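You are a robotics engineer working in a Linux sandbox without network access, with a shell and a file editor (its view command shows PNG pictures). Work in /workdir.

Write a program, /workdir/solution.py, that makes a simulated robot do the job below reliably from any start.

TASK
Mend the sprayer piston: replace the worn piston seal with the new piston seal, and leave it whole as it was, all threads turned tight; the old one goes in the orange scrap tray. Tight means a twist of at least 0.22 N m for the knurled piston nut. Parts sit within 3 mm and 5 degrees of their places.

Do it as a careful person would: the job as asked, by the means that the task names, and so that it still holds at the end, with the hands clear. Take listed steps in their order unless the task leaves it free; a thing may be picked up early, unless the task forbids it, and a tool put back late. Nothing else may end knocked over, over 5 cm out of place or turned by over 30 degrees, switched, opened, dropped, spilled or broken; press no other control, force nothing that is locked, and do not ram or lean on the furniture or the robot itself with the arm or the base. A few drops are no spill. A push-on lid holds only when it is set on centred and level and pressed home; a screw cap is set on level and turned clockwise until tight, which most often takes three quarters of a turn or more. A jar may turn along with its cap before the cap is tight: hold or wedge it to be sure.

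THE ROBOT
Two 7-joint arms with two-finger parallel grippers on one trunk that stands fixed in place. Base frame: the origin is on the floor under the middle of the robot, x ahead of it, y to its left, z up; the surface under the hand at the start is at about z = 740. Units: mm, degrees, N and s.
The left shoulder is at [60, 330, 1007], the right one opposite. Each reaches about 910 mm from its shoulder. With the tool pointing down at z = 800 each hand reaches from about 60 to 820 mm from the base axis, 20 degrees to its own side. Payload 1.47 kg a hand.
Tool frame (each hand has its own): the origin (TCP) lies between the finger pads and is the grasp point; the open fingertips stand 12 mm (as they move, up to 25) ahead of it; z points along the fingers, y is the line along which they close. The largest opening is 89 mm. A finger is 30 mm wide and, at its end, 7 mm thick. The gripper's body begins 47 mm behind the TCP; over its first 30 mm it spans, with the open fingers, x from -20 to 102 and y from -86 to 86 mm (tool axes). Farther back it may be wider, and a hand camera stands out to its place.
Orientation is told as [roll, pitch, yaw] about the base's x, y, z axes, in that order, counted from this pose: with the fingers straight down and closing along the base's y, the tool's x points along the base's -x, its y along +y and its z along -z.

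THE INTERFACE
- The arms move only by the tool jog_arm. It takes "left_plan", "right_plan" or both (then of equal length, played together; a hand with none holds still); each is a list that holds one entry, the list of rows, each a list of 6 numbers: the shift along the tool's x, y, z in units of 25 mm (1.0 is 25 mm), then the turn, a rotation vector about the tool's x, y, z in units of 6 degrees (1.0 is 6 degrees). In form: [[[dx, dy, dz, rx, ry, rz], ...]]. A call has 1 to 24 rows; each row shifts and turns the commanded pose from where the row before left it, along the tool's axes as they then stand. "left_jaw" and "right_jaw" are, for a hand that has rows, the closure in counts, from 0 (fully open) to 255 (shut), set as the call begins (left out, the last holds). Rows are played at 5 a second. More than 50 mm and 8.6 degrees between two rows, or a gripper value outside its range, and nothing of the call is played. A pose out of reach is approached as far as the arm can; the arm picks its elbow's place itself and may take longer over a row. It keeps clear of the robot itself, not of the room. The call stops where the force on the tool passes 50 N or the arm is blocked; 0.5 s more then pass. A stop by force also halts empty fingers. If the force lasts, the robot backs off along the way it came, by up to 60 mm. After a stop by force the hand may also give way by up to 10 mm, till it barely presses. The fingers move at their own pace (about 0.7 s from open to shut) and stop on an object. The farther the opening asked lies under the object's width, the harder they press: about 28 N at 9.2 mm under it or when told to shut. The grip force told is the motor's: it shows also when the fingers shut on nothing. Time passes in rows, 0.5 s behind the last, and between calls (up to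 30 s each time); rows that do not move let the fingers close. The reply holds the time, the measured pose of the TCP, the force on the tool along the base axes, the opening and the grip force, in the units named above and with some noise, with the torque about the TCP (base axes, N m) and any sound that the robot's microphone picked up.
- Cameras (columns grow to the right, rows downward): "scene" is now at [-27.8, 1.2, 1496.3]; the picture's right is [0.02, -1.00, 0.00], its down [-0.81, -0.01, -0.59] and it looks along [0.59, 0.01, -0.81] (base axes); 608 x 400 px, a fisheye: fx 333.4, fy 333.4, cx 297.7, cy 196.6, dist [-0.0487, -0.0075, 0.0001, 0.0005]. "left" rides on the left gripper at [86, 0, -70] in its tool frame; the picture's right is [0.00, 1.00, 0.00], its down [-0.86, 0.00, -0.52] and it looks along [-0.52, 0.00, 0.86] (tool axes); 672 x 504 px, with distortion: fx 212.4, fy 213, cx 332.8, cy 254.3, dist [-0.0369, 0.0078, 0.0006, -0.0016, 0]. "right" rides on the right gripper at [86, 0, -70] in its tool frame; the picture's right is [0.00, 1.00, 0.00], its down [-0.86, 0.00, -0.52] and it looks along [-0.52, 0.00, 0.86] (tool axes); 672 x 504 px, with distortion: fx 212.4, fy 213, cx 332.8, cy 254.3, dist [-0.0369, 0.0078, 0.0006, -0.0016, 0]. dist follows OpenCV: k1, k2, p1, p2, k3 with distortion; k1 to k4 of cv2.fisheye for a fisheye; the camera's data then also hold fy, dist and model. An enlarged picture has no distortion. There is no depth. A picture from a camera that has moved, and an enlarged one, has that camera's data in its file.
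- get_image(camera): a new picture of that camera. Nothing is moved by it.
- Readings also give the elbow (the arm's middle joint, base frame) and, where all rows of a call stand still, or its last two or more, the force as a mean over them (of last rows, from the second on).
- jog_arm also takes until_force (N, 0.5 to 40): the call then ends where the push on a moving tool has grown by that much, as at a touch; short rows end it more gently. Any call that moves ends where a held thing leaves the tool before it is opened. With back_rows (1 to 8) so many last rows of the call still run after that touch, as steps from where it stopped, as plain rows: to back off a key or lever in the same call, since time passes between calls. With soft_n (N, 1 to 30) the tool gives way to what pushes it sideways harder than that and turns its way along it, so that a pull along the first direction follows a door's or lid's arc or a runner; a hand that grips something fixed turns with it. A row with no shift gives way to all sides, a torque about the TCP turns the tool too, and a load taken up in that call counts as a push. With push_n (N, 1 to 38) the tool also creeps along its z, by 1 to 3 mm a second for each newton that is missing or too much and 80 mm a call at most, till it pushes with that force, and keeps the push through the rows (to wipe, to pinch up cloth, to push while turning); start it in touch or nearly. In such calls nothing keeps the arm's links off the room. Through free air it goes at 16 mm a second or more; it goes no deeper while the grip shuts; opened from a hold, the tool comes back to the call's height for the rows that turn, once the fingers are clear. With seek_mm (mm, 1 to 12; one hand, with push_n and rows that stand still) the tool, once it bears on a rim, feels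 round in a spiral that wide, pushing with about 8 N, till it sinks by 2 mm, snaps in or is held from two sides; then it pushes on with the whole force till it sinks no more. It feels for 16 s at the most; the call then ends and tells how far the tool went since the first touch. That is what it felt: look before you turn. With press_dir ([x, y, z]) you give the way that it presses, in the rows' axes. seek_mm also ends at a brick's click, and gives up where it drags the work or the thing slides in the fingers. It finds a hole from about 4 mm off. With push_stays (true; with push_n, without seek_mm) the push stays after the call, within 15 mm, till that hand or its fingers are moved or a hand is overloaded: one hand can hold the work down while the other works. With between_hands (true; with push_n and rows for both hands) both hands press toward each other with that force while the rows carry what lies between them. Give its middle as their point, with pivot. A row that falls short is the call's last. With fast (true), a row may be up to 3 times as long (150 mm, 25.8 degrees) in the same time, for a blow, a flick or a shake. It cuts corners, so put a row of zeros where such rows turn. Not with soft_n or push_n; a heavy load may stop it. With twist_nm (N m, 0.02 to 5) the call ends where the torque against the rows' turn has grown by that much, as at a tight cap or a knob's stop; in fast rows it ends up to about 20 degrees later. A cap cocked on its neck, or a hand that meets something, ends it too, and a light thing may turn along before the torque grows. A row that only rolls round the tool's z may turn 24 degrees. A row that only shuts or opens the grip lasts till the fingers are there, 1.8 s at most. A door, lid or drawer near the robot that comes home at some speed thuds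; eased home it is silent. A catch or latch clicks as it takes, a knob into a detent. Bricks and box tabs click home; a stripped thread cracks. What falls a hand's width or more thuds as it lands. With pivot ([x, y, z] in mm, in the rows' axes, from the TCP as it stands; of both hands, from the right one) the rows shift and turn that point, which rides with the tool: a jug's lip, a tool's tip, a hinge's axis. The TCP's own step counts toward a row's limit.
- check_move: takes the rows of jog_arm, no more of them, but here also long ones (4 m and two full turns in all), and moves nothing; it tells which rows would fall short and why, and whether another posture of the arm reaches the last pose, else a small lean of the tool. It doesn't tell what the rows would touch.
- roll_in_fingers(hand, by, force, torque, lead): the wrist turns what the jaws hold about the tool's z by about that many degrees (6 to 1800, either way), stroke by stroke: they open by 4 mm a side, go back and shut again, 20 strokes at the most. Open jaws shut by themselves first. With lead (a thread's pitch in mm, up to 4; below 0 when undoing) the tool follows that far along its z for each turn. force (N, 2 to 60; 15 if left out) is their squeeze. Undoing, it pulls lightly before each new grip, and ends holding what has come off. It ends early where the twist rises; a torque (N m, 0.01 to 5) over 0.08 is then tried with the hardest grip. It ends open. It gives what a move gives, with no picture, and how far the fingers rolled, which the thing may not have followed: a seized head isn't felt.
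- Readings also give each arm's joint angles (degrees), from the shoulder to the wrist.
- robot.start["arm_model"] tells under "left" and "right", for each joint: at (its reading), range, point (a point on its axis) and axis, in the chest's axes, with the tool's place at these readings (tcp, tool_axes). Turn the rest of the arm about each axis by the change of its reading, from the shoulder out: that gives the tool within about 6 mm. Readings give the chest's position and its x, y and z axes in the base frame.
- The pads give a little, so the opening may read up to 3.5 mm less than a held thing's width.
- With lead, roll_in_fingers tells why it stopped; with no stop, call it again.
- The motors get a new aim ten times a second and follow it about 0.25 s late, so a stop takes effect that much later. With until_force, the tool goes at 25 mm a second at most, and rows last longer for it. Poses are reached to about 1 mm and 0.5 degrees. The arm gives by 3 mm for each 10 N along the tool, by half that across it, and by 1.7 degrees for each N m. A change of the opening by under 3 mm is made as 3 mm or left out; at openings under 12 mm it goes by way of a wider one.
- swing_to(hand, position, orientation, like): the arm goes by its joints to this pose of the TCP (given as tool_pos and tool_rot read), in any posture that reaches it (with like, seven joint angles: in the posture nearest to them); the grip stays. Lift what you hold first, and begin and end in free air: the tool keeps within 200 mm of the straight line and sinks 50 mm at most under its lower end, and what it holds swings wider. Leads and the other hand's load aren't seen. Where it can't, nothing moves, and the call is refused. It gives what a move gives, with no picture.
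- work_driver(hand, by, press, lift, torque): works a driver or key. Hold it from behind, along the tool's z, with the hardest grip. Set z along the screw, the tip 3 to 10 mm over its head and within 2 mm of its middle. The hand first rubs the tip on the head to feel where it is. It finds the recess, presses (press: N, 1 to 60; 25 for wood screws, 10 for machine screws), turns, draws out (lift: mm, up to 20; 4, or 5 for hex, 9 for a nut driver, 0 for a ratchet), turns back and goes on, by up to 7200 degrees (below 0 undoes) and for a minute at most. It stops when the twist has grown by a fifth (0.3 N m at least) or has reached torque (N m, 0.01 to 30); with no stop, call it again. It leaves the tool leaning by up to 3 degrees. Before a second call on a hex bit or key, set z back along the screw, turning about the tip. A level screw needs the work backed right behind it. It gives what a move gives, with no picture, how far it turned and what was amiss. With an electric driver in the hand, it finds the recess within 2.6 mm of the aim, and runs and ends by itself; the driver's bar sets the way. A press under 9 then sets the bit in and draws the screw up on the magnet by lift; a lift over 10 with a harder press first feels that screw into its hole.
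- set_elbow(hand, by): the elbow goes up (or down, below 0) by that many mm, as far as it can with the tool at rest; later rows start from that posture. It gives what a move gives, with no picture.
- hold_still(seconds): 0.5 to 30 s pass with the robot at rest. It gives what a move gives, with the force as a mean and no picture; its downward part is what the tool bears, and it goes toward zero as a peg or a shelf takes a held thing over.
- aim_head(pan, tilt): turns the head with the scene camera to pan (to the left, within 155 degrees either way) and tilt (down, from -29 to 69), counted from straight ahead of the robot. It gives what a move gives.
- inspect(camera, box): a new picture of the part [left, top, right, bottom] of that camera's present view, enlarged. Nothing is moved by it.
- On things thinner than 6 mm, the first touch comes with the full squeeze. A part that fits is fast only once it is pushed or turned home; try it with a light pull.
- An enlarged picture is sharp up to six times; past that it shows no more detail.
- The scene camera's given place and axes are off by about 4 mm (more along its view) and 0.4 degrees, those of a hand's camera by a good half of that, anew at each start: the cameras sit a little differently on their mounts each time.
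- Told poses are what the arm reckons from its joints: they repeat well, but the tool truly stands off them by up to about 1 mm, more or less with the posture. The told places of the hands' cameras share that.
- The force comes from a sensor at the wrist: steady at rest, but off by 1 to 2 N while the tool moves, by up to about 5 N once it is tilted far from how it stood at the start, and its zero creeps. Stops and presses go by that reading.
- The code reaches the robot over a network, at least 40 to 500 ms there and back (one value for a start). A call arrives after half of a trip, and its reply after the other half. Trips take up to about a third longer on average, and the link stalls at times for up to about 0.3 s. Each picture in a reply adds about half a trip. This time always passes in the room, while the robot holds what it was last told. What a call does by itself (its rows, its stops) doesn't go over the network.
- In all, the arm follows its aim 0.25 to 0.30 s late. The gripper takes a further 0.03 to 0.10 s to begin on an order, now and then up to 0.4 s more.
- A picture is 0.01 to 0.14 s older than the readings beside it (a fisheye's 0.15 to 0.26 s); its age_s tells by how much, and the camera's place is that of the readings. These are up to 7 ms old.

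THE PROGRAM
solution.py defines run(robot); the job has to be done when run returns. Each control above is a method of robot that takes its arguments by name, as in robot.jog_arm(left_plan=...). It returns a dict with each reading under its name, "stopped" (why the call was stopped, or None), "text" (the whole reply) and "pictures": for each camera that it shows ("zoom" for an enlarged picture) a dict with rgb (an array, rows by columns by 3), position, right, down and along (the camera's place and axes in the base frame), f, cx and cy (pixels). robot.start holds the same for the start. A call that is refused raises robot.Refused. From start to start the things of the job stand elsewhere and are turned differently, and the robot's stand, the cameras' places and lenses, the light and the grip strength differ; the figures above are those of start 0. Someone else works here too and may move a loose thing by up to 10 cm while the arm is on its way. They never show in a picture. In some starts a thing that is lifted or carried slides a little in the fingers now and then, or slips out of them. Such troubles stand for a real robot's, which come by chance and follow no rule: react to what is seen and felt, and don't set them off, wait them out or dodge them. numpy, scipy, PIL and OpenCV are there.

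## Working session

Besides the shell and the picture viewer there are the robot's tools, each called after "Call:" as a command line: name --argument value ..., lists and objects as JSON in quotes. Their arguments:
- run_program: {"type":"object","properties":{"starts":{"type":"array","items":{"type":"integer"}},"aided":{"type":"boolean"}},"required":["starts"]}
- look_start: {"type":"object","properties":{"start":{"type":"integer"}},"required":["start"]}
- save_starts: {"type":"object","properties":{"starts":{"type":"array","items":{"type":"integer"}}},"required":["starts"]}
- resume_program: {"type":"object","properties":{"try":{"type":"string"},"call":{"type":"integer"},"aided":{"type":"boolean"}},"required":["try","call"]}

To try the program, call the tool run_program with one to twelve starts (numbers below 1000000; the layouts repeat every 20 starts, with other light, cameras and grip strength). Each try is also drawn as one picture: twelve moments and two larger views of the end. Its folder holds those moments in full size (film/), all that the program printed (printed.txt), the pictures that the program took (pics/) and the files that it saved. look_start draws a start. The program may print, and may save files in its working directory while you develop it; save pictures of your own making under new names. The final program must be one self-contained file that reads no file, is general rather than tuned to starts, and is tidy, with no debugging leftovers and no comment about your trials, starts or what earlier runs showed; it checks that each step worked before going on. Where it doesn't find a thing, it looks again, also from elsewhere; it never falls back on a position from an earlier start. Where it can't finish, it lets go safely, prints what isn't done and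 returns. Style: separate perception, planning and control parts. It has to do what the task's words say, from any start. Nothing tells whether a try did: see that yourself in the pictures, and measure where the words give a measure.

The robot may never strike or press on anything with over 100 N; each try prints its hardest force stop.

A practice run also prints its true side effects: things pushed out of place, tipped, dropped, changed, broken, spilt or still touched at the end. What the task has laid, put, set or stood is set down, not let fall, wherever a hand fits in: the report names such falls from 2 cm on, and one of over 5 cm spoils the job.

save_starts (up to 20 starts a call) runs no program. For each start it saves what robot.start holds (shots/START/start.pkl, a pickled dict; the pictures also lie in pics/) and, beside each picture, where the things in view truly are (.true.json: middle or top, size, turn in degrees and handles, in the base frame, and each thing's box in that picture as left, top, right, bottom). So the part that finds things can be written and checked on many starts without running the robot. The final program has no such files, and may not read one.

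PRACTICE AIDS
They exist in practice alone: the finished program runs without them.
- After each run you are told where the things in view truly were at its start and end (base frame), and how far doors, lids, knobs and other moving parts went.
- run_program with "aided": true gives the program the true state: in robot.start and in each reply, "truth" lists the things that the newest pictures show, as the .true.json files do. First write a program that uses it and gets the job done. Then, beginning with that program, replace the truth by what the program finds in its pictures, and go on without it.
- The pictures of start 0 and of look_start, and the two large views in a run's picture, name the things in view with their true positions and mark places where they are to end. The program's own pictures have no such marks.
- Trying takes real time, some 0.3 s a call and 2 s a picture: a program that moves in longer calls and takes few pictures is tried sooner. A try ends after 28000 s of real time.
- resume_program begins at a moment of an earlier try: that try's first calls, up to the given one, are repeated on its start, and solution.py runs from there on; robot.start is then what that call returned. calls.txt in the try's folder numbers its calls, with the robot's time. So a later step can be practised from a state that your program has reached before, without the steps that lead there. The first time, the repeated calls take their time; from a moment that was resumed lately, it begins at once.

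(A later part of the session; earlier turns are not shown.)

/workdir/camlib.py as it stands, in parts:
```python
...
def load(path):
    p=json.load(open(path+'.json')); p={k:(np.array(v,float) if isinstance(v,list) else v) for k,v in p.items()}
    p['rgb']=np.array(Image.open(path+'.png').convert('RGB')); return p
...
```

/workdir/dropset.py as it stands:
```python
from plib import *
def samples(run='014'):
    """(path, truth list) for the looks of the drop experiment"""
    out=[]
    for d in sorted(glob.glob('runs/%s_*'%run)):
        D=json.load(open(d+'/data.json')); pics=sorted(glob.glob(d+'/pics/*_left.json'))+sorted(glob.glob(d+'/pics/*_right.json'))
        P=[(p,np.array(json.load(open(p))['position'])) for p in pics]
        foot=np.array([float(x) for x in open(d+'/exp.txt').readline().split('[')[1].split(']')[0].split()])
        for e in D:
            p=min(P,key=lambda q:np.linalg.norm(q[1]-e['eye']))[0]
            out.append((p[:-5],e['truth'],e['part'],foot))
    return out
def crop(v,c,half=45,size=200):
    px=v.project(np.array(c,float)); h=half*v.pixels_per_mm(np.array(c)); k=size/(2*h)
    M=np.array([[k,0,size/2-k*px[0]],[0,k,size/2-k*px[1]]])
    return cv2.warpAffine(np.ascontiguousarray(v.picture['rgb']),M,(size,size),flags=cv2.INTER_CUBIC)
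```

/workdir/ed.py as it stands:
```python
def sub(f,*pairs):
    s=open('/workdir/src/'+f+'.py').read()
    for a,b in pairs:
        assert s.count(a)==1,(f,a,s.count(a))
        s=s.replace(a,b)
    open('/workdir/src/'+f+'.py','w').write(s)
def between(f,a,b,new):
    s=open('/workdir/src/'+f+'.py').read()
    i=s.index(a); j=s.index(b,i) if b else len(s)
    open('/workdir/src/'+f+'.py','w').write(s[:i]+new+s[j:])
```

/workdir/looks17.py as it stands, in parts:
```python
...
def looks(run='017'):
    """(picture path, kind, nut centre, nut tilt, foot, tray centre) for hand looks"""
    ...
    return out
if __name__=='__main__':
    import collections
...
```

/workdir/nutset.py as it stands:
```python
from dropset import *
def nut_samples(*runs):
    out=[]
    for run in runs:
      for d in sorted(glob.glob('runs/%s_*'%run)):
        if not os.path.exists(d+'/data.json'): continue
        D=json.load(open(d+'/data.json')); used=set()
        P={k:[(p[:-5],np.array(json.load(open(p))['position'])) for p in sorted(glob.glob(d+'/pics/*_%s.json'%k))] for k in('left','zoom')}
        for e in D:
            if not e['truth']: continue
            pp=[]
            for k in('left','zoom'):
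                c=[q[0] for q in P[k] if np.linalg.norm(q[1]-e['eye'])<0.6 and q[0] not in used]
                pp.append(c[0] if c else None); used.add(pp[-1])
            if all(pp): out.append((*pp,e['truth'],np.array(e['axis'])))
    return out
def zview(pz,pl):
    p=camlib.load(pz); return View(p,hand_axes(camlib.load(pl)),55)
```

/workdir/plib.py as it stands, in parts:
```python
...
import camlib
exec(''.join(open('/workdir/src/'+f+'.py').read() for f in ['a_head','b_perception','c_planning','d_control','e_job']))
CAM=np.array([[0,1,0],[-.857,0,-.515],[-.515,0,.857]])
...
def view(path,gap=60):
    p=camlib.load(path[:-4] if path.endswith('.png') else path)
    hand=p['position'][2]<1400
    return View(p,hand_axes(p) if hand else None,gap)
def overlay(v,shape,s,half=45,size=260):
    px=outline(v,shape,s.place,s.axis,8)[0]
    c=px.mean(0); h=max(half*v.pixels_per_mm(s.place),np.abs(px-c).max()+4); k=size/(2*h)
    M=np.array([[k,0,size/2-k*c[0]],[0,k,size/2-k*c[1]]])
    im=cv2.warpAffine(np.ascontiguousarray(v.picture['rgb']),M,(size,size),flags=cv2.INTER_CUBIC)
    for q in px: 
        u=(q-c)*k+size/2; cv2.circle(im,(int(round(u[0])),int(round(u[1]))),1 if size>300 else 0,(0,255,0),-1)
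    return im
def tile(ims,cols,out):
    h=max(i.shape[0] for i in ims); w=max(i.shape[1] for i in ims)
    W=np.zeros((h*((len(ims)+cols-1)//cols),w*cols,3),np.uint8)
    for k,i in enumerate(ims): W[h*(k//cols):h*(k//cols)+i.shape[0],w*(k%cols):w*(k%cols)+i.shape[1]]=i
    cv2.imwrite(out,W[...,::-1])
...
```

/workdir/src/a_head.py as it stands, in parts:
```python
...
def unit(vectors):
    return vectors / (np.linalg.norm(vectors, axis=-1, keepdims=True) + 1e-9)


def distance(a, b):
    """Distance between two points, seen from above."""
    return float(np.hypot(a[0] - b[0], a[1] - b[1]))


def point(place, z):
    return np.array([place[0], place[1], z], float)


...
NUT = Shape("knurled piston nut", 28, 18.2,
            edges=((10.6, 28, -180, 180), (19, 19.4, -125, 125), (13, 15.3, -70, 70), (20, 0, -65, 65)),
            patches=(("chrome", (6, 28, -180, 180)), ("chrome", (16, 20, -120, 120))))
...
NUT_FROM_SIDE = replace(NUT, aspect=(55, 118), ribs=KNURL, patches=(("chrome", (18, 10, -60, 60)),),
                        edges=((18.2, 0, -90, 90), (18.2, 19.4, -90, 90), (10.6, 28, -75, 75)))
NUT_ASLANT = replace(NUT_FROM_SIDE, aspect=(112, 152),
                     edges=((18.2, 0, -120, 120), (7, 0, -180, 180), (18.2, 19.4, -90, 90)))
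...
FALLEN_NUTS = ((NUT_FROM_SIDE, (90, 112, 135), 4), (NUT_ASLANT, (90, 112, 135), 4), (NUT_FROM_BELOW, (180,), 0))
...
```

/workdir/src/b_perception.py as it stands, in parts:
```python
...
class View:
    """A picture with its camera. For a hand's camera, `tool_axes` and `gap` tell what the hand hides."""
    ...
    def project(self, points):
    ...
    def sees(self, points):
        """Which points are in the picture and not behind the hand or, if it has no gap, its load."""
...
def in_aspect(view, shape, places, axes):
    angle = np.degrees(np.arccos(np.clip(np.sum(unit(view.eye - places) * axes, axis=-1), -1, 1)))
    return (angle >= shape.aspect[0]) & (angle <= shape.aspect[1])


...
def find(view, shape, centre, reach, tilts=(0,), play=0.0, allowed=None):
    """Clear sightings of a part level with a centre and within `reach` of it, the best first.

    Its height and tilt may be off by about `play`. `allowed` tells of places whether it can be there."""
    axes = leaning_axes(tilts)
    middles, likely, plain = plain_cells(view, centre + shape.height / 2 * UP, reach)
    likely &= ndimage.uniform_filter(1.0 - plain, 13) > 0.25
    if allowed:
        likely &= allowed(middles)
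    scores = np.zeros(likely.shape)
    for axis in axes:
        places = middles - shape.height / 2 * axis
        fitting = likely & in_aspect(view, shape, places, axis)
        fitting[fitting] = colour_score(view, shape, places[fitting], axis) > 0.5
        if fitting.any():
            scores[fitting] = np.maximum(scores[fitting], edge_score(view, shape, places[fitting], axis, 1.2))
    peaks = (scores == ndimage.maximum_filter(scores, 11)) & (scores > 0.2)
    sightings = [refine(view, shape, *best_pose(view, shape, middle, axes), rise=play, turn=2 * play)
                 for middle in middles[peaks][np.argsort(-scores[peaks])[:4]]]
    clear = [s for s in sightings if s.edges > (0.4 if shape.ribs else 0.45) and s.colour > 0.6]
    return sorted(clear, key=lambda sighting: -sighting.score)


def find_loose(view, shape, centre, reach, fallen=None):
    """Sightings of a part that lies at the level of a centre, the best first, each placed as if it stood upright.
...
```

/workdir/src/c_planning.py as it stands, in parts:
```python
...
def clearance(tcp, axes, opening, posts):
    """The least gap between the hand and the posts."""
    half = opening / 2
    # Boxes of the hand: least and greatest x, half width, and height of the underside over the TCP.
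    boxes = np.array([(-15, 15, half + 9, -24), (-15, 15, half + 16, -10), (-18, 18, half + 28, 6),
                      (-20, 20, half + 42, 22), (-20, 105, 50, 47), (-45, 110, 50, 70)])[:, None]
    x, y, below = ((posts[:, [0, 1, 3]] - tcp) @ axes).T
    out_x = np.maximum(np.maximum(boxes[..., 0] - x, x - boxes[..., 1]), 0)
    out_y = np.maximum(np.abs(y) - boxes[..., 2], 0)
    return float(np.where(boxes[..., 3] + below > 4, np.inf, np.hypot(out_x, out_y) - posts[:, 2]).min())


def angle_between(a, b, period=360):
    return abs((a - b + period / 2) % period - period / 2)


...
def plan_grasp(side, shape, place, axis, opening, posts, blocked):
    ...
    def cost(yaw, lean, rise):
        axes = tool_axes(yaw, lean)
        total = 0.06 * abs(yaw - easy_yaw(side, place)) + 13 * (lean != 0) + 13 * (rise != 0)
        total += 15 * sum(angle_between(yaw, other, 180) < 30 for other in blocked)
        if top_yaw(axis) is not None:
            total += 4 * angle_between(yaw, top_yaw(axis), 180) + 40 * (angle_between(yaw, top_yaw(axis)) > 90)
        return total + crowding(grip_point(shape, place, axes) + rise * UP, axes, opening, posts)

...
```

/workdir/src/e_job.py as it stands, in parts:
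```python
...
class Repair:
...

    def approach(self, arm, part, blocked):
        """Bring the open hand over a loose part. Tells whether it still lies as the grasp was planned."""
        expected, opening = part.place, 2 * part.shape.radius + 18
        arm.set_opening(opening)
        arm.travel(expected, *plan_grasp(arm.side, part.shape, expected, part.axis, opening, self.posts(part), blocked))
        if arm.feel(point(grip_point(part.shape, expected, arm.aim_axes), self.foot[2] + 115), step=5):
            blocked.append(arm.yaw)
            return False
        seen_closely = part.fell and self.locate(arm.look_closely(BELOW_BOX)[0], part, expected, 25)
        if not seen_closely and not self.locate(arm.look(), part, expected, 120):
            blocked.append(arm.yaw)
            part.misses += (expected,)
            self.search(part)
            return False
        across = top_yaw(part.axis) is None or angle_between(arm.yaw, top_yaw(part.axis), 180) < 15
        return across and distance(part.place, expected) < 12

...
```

```bash
cd /workdir && cat runs/020_start177/exp.txt
```

```text
0 0 46 hit 807.2 F [ 0.3  0.6 -5.6] T [ 0.07 -0.31 -0.03] lever [-56. -12.  -5.] nut top in tool [-46.   1. -81.]
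0 0 52 hit 808.1 F [-1.1  0.4 -3.4] T [ 0.02 -0.07 -0.04] lever [-19. -10.   5.] nut top in tool [-50.   0. -83.]
0 0 58 hit 807.4 F [ 0.5  0.6 -3.8] T [ 0.01 -0.23 -0.04] lever [-60.  -1.  -8.] nut top in tool [-58.   1. -82.]
0 0 64 hit 807.5 F [ 0.3  0.8 -4. ] T [ 0.1  -0.23 -0.05] lever [-57. -22.  -9.] nut top in tool [-63.  -1. -82.]
0 0 72 hit 799.3 F [ 0.6  0.4 -4.4] T [ 0.08 -0.3  -0.04] lever [-68. -16. -10.] nut top in tool [-72.   0. -90.]
35 0 58 hit 799.8 F [ 2.4  0.  -3.8] T [ 0.   -0.09  0.06] lever [-16.  -7. -10.] nut top in tool [-48. -33. -91.]
35 0 66 free 778.7 F [-0.2  0.3 -0.3] T [ 0.04  0.04 -0.  ] lever  nut top in tool [ -53.  -38. -111.]
35 0 74 free 779.2 F [0.1 0.4 0. ] T [ 0.07 -0.    0.  ] lever  nut top in tool [ -60.  -43. -110.]
0 -15 46 hit 788.9 F [-1.   0.9 -3.5] T [ 0.08 -0.09 -0.06] lever [-27. -26.   1.] nut top in tool [-71.  -1. -85.]
0 -15 52 free 776.3 F [ 0.3 -0.4 -0.4] T [-0.06 -0.04  0.02] lever  nut top in tool [-80.  -1. -96.]
0 -15 58 free 775.2 F [-0.1 -0.1  0.2] T [-0.03  0.01 -0.  ] lever  nut top in tool [-87.   0. -95.]
35 -15 58 hit 795.5 F [-1.1 -0.7 -4.1] T [ 0.13 -0.04 -0.01] lever [ -9. -30.   7.] nut top in tool [-72. -30. -78.]
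35 -15 64 hit 795.9 F [-1.9 -0.8 -5. ] T [ 0.15 -0.09 -0.04] lever [-14. -29.  10.] nut top in tool [-75. -36. -76.]
35 -15 72 free 775.3 F [-0.1  0.4 -0.3] T [ 0.06  0.   -0.01] lever  nut top in tool [-87. -41. -96.]
-35 -15 58 hit 781.4 F [ 0.3  0.3 -0.4] T [ 0.   -0.01 -0.01] lever [-24.   5. -15.] nut top in tool [-76.  34. -95.]
-35 -15 64 free 776.2 F [-0.2 -0.   0.2] T [-0.    0.02  0.  ] lever  nut top in tool [-80.  38. -96.]
-35 -15 72 free 775.3 F [ 0.3 -0.2  0. ] T [-0.02 -0.05 -0.  ] lever  nut top in tool [-87.  42. -95.]
0 -25 46 free 774.3 F [ 0.2 -0.4 -0.6] T [-0.06 -0.04 -0.01] lever  nut top in tool [-91.   1. -85.]
0 -25 52 free 773.6 F [ 0.   0.2 -0.8] T [ 0.04  0.   -0.02] lever  nut top in tool [-97.   0. -83.]
```

```bash
cd /workdir && python3 - <<'EOF'
from ed import *
sub('c_planning',('(-20, 105, 50, 47), (-45, 110, 50, 70)])','(-20, 105, 50, 47), (-45, 110, 50, 70),\n                      (-60, 0, 28, 82)])'),
('total += 15 * sum(angle_between(yaw, other, 180) < 30 for other in blocked)','total += 15 * sum(angle_between(yaw, other[0], 180) < 30 and lean == other[1] for other in blocked)'))
EOF
grep -n "blocked" src/e_job.py; cat > t16.py <<'EOF'
from looks17 import *
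from dropset import crop
from multiprocessing import Pool
A=looks('019')
def mk(s):
    p=camlib.load(s['path'])
    if s['call']=='inspect':
        # tool axes from the zoom's own axes: the box is fixed, so the offset is too
        B=np.array([p['right'],p['down'],p['along']]); return View(p,None,55)
    return view(s['path'],55)
S=[s for s in A if 'knurl' in s['T'] and s['T']['knurl'][0][0][2]<790 and s['cam']!='scene' and s['call']=='inspect' and 'closely' in s['who'] and 'approach' in s['who'] and s['T']['knurl'][0][1]>45]
S=[s for s in S if mk(s).sees(s['T']['knurl'][0][0])]
def job(s):
    c,t=s['T']['knurl'][0]; v=mk(s); R=[]
    for k,(looks_,tilts,rise) in enumerate(FALLEN_NUTS): R+=[(x,looks_,k) for x in find(v,looks_,point(c,740+rise),15,tilts,play=2)[:1]]
    R+=[(x,NUT,9) for x in find(v,NUT,point(c,740),15)[:1]]
    R.sort(key=lambda r:-r[0].score)
    im=overlay(v,R[0][1],R[0][0],32,260) if R else crop(v,c,32,260)
    for i,(x,l,k) in enumerate(R[:2]): cv2.putText(im,'T%d k%d %.0f a%.0f s%.2f'%(t,k,np.degrees(np.arccos(min(1,x.axis[2]))),np.degrees(np.arccos(unit(v.eye-x.place)@x.axis)),x.score),(2,14+16*i),0,0.5,(255,255,0),1)
    return im
if __name__=='__main__':
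    print(len(S))
    with Pool(2) as p: tile(p.map(job,S[:30]),6,'v/a.png')
EOF
python3 t16.py
```

```text
175:    def approach(self, arm, part, blocked):
179:        arm.travel(expected, *plan_grasp(arm.side, part.shape, expected, part.axis, opening, self.posts(part), blocked))
181:            blocked.append(arm.yaw)
185:            blocked.append(arm.yaw)
194:        blocked = []
197:            if not self.approach(arm, part, blocked):
203:                    blocked.append(arm.yaw)
207:                blocked.append(arm.yaw)
214:            blocked = []
28
```

View /workdir/v/a.png

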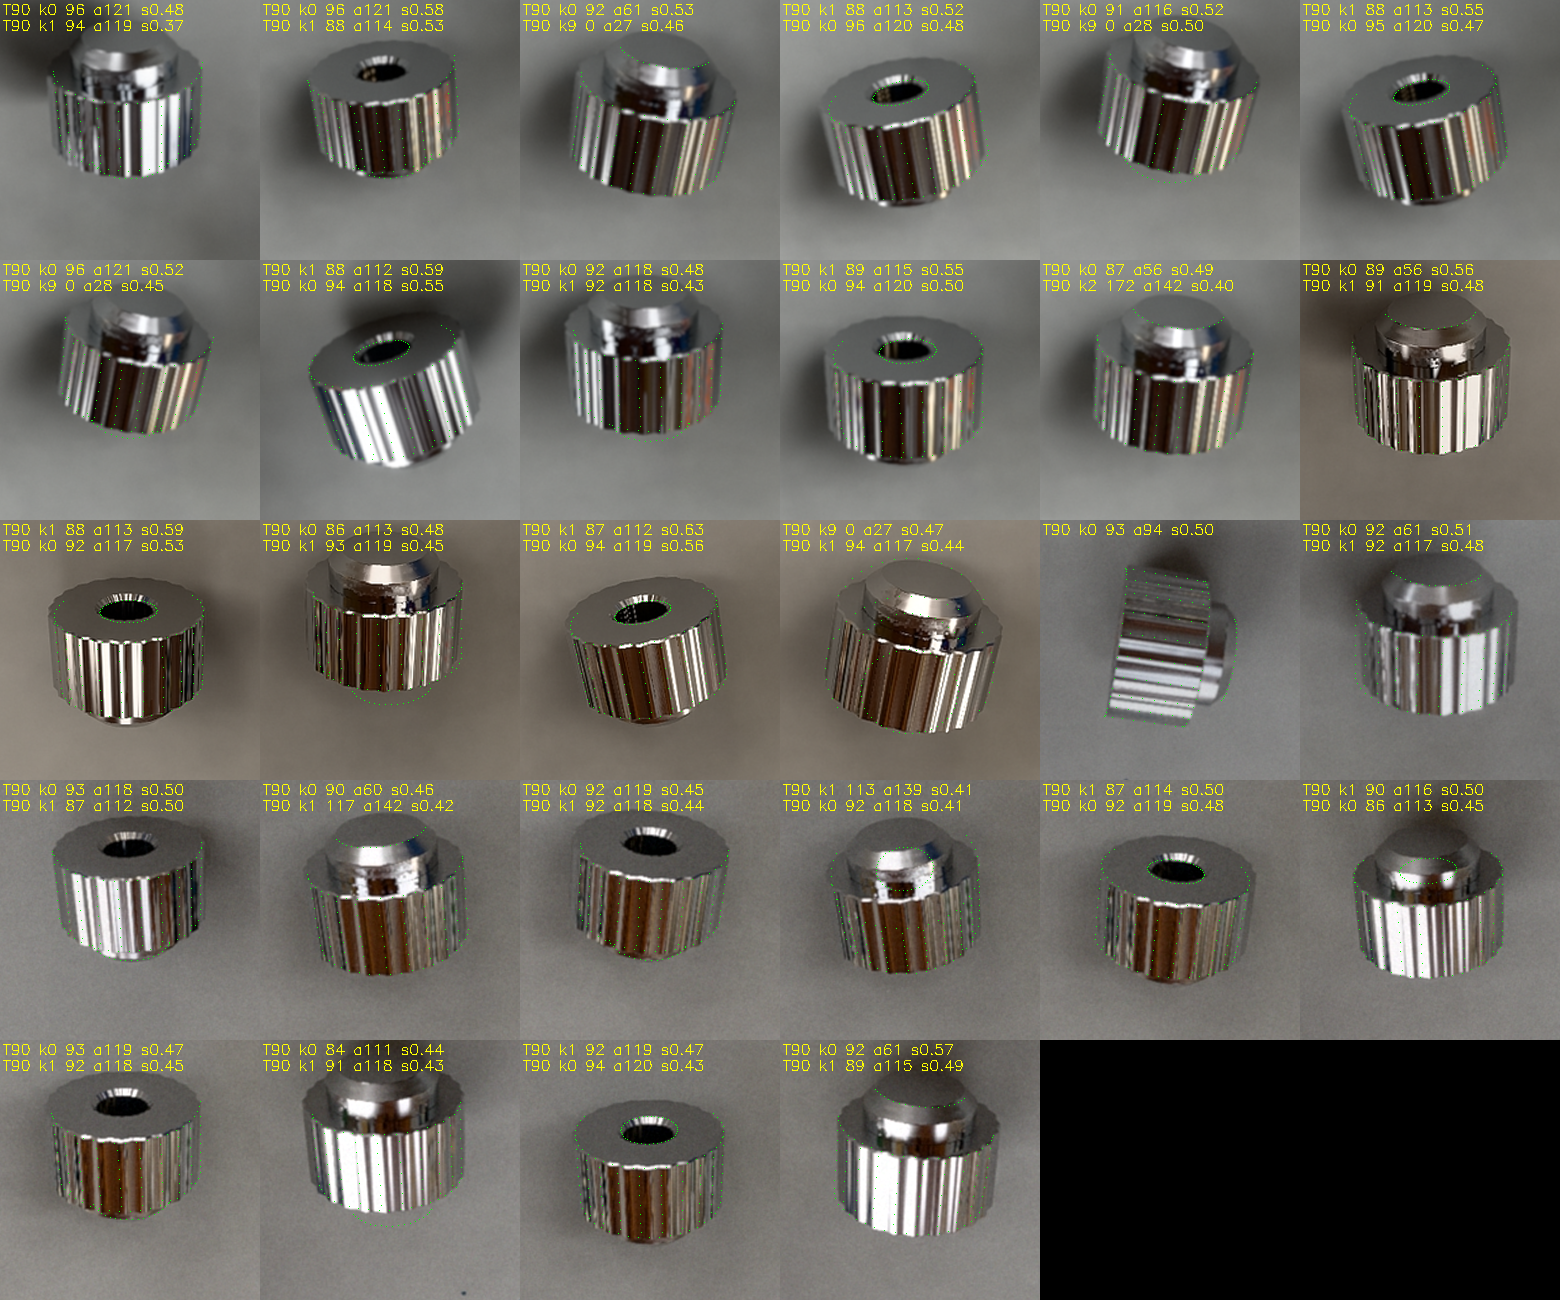

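```bash
cd /workdir && sed -i 's/blocked.append(arm.yaw)/blocked.append((arm.yaw, arm.lean))/' src/e_job.py && python3 - <<'EOF'
from ed import *
sub('b_perception',('''    clear = [s for s in sightings if s.edges > (0.4 if shape.ribs else 0.45) and s.colour > 0.6]
''','''    clear = [s for s in sightings if s.edges > (0.4 if shape.ribs else 0.45) and s.colour > 0.6
             and in_aspect(view, shape, s.place, s.axis)]
'''))
EOF
cat > t17.py <<'EOF'
import t16, t10, plib, pickle, sys
from plib import *
from nutset import nut_samples, zview
from multiprocessing import Pool
D=[]
boss={0,2,4,6,8,10,11,13,15,17,19,21,23,25,27}
for i,s in enumerate(t16.S):
    if i!=16: D.append((t16.mk(s),s['T']['knurl'][0][0],90,'boss' if i in boss else 'hole'))
for s in t10.S:
    if s['call']=='inspect' and t10.mk(s).sees(s['T']['knurl'][0][0]): D.append((t10.mk(s),*s['T']['knurl'][0],'hole'))
for k,(pl,pz,T,ax) in enumerate(nut_samples('015')): D.append((zview(pz,pl),np.array(T['centre']),T['tilt'],{7:'any',8:'boss',9:'boss',10:'boss',11:'boss'}.get(k,'hole')))
for s in t16.A:
    if 'knurl' in s['T'] and s['T']['knurl'][0][0][2]<790 and s['call']=='inspect' and 'approach' in s['who'] and s['T']['knurl'][0][1]==0:
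        v=t16.mk(s); c=s['T']['knurl'][0][0]
        if distance(v.project(c),(v.picture['cx'],v.picture['cy']))<90: D.append((v,c,0,'boss'))
hole=(("dark",(2,0,-180,180)),("chrome",(18,10,-60,60)))
def variants(name):
    side=replace(NUT_FROM_SIDE,aspect=(50,110)); asl=replace(NUT_ASLANT,aspect=(102,152),patches=hole)
    if 'b' in name: side=replace(side,edges=side.edges+((13,25,-80,80),))
    if 't' in name: 
        top=replace(NUT_FROM_SIDE,aspect=(45,80),edges=((18.2,0,-75,75),(18.2,19.4,-110,110),(13,25,-100,100),(10.6,28,-110,110)))
        return ((top,(90,112),4),(replace(side,aspect=(75,110)),(90,112,135),4),(asl,(90,112,135),4),FALLEN_NUTS[2])
    return ((side,(90,112,135),4),(asl,(90,112,135),4),FALLEN_NUTS[2])
def job(a):
    name,i=a; v,c,t,face=D[i]; plib.FALLEN_NUTS=variants(name)
    r=plib.find_loose(v,NUT,point(c,740),20,lambda m:m[...,0]>0)
    def ok(x):
        tilt=np.degrees(np.arccos(min(1,x.axis[2]))); return abs(tilt-t)<26 and (face=='any' or (unit(v.eye-x.place)@x.axis>0)==(face=='boss'))
    g=max([x.score for x in r if ok(x)],default=0); b=max([x.score for x in r if not ok(x)],default=0)
    return '%d%s:%s%.0f/%.0f'%(t,face[0],'' if g>b else '!!',g*100,b*100)
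if __name__=='__main__':
    with Pool(2) as p:
        for name in sys.argv[1:]:
            R=p.map(job,[(name,i) for i in range(len(D))]); print(name,sum('!!' in r for r in R),'of',len(R),*R)
EOF
time python3 t17.py a b t
```

```text
Still running in the background as job /tmp/bash_jobs.1000/4136db7572c4 (pid 6716).
```

```bash
cat /tmp/bash_jobs.1000/4136db7572c4/stdout; cat /tmp/bash_jobs.1000/4136db7572c4/stderr | tail -5; cat /tmp/bash_jobs.1000/4136db7572c4/rc; ps aux | grep t17 | head; cd /workdir; ls; wc -l src/*
```

```text
agent     6864  0.0  0.0   4320  2628 ?        S    19:51   0:00 grep t17
__pycache__
bak
build.sh
camlib.py
digest.py
dropset.py
ed.py
faults.py
lib0.py
lib1.py
lib2.py
looks17.py
nutset.py
pics
plib.py
runs
sheet.py
shots
show.py
solution.py
src
start0
t1.py
t10.py
t11.py
t12.py
t13.py
t14.py
t15.py
t16.py
t17.py
t2.py
t3.py
t4.py
t5.py
t6.py
t7.py
t8.py
t9.py
v
  104 src/a_head.py
  332 src/b_perception.py
  163 src/c_planning.py
  225 src/d_control.py
  507 src/e_job.py
   50 src/z_debug.py
   17 src/z_exp.py
   34 src/z_fault.py
 1432 totalcat: /tmp/bash_jobs.1000/4136db7572c4/rc: No such file or directory
```

```bash
cd /workdir; cat src/a_head.py; cat t17.py
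```

```text
"""Replace the worn seal of the sprayer piston.

The nut is unscrewed, the rings are lifted off the rod one by one and parked on the table, the worn
seal goes into the scrap tray, and the piston is built up again on the new seal and tightened.

The file has four parts: perception (pictures to places), planning (reach, grasps, parking),
control (one arm's moves) and the job itself. Units are mm, degrees, N and N m, in the base frame.
"""
from dataclasses import dataclass, replace

import cv2
import numpy as np
from scipy import ndimage
from scipy.optimize import least_squares
from scipy.spatial.transform import Rotation

UP = np.array([0.0, 0.0, 1.0])
TABLE_Z = 740.0


class Unfinished(Exception):
    """A step cannot be done; the text says why."""


def unit(vectors):
    return vectors / (np.linalg.norm(vectors, axis=-1, keepdims=True) + 1e-9)


def distance(a, b):
    """Distance between two points, seen from above."""
    return float(np.hypot(a[0] - b[0], a[1] - b[1]))


def point(place, z):
    return np.array([place[0], place[1], z], float)


def is_upright(axis):
    return axis[2] > 0.7


def grid(*axes):
    """All combinations of the given coordinates, along the last dimension."""
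    return np.stack(np.meshgrid(*axes, indexing="ij"), axis=-1).astype(float)


def span(half, step):
    count = int(half / step + 1e-6)
    return np.arange(-count, count + 1) * step


# ---------------------------------------------------------------------------------------------
# The things of the job
# ---------------------------------------------------------------------------------------------

@dataclass(frozen=True)
class Shape:
    """A round part. Arcs are (radius, height, from, to), in degrees from the side facing the camera."""
    name: str
    height: float
    radius: float
    edges: tuple      # arcs along which a picture shows an edge
    patches: tuple    # (colour, arc): arcs that show that colour
    ribs: tuple = ()  # edges along the axis: (radius, degrees, from height, to height)
    aspect: tuple = (0, 180)     # it looks like this from within these angles to its axis


def ring(name, height, colour):
    edges = ((22, height, -180, 180), (12, height, -180, 180), (22, 0, -65, 65), (10.5, 0, 140, 220))
    patches = ((colour, (17, height, -180, 180)), (colour, (20, height / 2, -50, 50)))
    return Shape(name, height, 22.0, edges, patches)


NEW_SEAL = ring("new piston seal", 14, "red")
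WORN_SEAL = ring("worn piston seal", 14, "dark")
BLUE_RING = ring("blue packing ring", 11, "blue")
LEATHER_RING = ring("leather packing ring", 11, "tan")
GLAND = ring("brass gland", 12, "brass")
NUT = Shape("knurled piston nut", 28, 18.2,
            edges=((10.6, 28, -180, 180), (19, 19.4, -125, 125), (13, 15.3, -70, 70), (20, 0, -65, 65)),
            patches=(("chrome", (6, 28, -180, 180)), ("chrome", (16, 20, -120, 120))))
KNURL = tuple((18.2, angle, 2, 19) for angle in (-88, -55, -40, -24, -8, 8, 24, 40, 55, 88))
NUT_FROM_SIDE = replace(NUT, aspect=(55, 118), ribs=KNURL, patches=(("chrome", (18, 10, -60, 60)),),
                        edges=((18.2, 0, -90, 90), (18.2, 19.4, -90, 90), (10.6, 28, -75, 75)))
NUT_ASLANT = replace(NUT_FROM_SIDE, aspect=(112, 152),
                     edges=((18.2, 0, -120, 120), (7, 0, -180, 180), (18.2, 19.4, -90, 90)))
NUT_FROM_BELOW = replace(NUT, aspect=(120, 180), patches=(("dark", (2, 0, -180, 180)), ("chrome", (12, 0, -180, 180))),
                         edges=((18.2, 0, -180, 180), (7, 0, -180, 180), (18.2, 19.4, -70, 70)))
# A nut that has fallen over: what shows of it, the tilts that it rests at, and how much higher its middle is.
FALLEN_NUTS = ((NUT_FROM_SIDE, (90, 112, 135), 4), (NUT_ASLANT, (90, 112, 135), 4), (NUT_FROM_BELOW, (180,), 0))
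PACKING = (BLUE_RING, LEATHER_RING, BLUE_RING, GLAND)     # above the seal, from the bottom up

# Heights on the piston, counted from the table.
PLATE_TOP, BLOCK_TOP, SEAL_SEAT, SHANK_TOP, NUT_SEAT, STUD_TOP, NUT_TOP = 8, 40, 62, 117, 121, 138, 149
NUT_ON_STUD = STUD_TOP - 5     # the nut's underside as it rests on the stud, short of the thread
PISTON = Shape("piston", NUT_TOP, 22.0,
               edges=((10.6, 149, -180, 180), (19, 140.4, -125, 125), (22, 121, -80, 80),
                      (22, 109, -70, 70), (22, 98, -70, 70), (22, 87, -70, 70), (22, 76, -70, 70)),
               patches=(("blue", (35, PLATE_TOP, -110, 110)), ("blue", (22, 81, -50, 50)),
                        ("blue", (22, 103, -50, 50)), ("brass", (22, 115, -50, 50))))
PITCH = 1.75
PLATE_HALF = (40.0, 60.0)
TRAY_HALF, TRAY_FLOOR, TRAY_RIM = (55.0, 45.0), 4.0, 25.0

import t16, t10, plib, pickle, sys
from plib import *
from nutset import nut_samples, zview
from multiprocessing import Pool
D=[]
boss={0,2,4,6,8,10,11,13,15,17,19,21,23,25,27}
for i,s in enumerate(t16.S):
    if i!=16: D.append((t16.mk(s),s['T']['knurl'][0][0],90,'boss' if i in boss else 'hole'))
for s in t10.S:
    if s['call']=='inspect' and t10.mk(s).sees(s['T']['knurl'][0][0]): D.append((t10.mk(s),*s['T']['knurl'][0],'hole'))
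for k,(pl,pz,T,ax) in enumerate(nut_samples('015')): D.append((zview(pz,pl),np.array(T['centre']),T['tilt'],{7:'any',8:'boss',9:'boss',10:'boss',11:'boss'}.get(k,'hole')))
for s in t16.A:
    if 'knurl' in s['T'] and s['T']['knurl'][0][0][2]<790 and s['call']=='inspect' and 'approach' in s['who'] and s['T']['knurl'][0][1]==0:
        v=t16.mk(s); c=s['T']['knurl'][0][0]
        if distance(v.project(c),(v.picture['cx'],v.picture['cy']))<90: D.append((v,c,0,'boss'))
hole=(("dark",(2,0,-180,180)),("chrome",(18,10,-60,60)))
def variants(name):
    side=replace(NUT_FROM_SIDE,aspect=(50,110)); asl=replace(NUT_ASLANT,aspect=(102,152),patches=hole)
    if 'b' in name: side=replace(side,edges=side.edges+((13,25,-80,80),))
    if 't' in name: 
        top=replace(NUT_FROM_SIDE,aspect=(45,80),edges=((18.2,0,-75,75),(18.2,19.4,-110,110),(13,25,-100,100),(10.6,28,-110,110)))
        return ((top,(90,112),4),(replace(side,aspect=(75,110)),(90,112,135),4),(asl,(90,112,135),4),FALLEN_NUTS[2])
    return ((side,(90,112,135),4),(asl,(90,112,135),4),FALLEN_NUTS[2])
def job(a):
    name,i=a; v,c,t,face=D[i]; plib.FALLEN_NUTS=variants(name)
    r=plib.find_loose(v,NUT,point(c,740),20,lambda m:m[...,0]>0)
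    def ok(x):
        tilt=np.degrees(np.arccos(min(1,x.axis[2]))); return abs(tilt-t)<26 and (face=='any' or (unit(v.eye-x.place)@x.axis>0)==(face=='boss'))
    g=max([x.score for x in r if ok(x)],default=0); b=max([x.score for x in r if not ok(x)],default=0)
    return '%d%s:%s%.0f/%.0f'%(t,face[0],'' if g>b else '!!',g*100,b*100)
if __name__=='__main__':
    with Pool(2) as p:
        for name in sys.argv[1:]:
            R=p.map(job,[(name,i) for i in range(len(D))]); print(name,sum('!!' in r for r in R),'of',len(R),*R)
```

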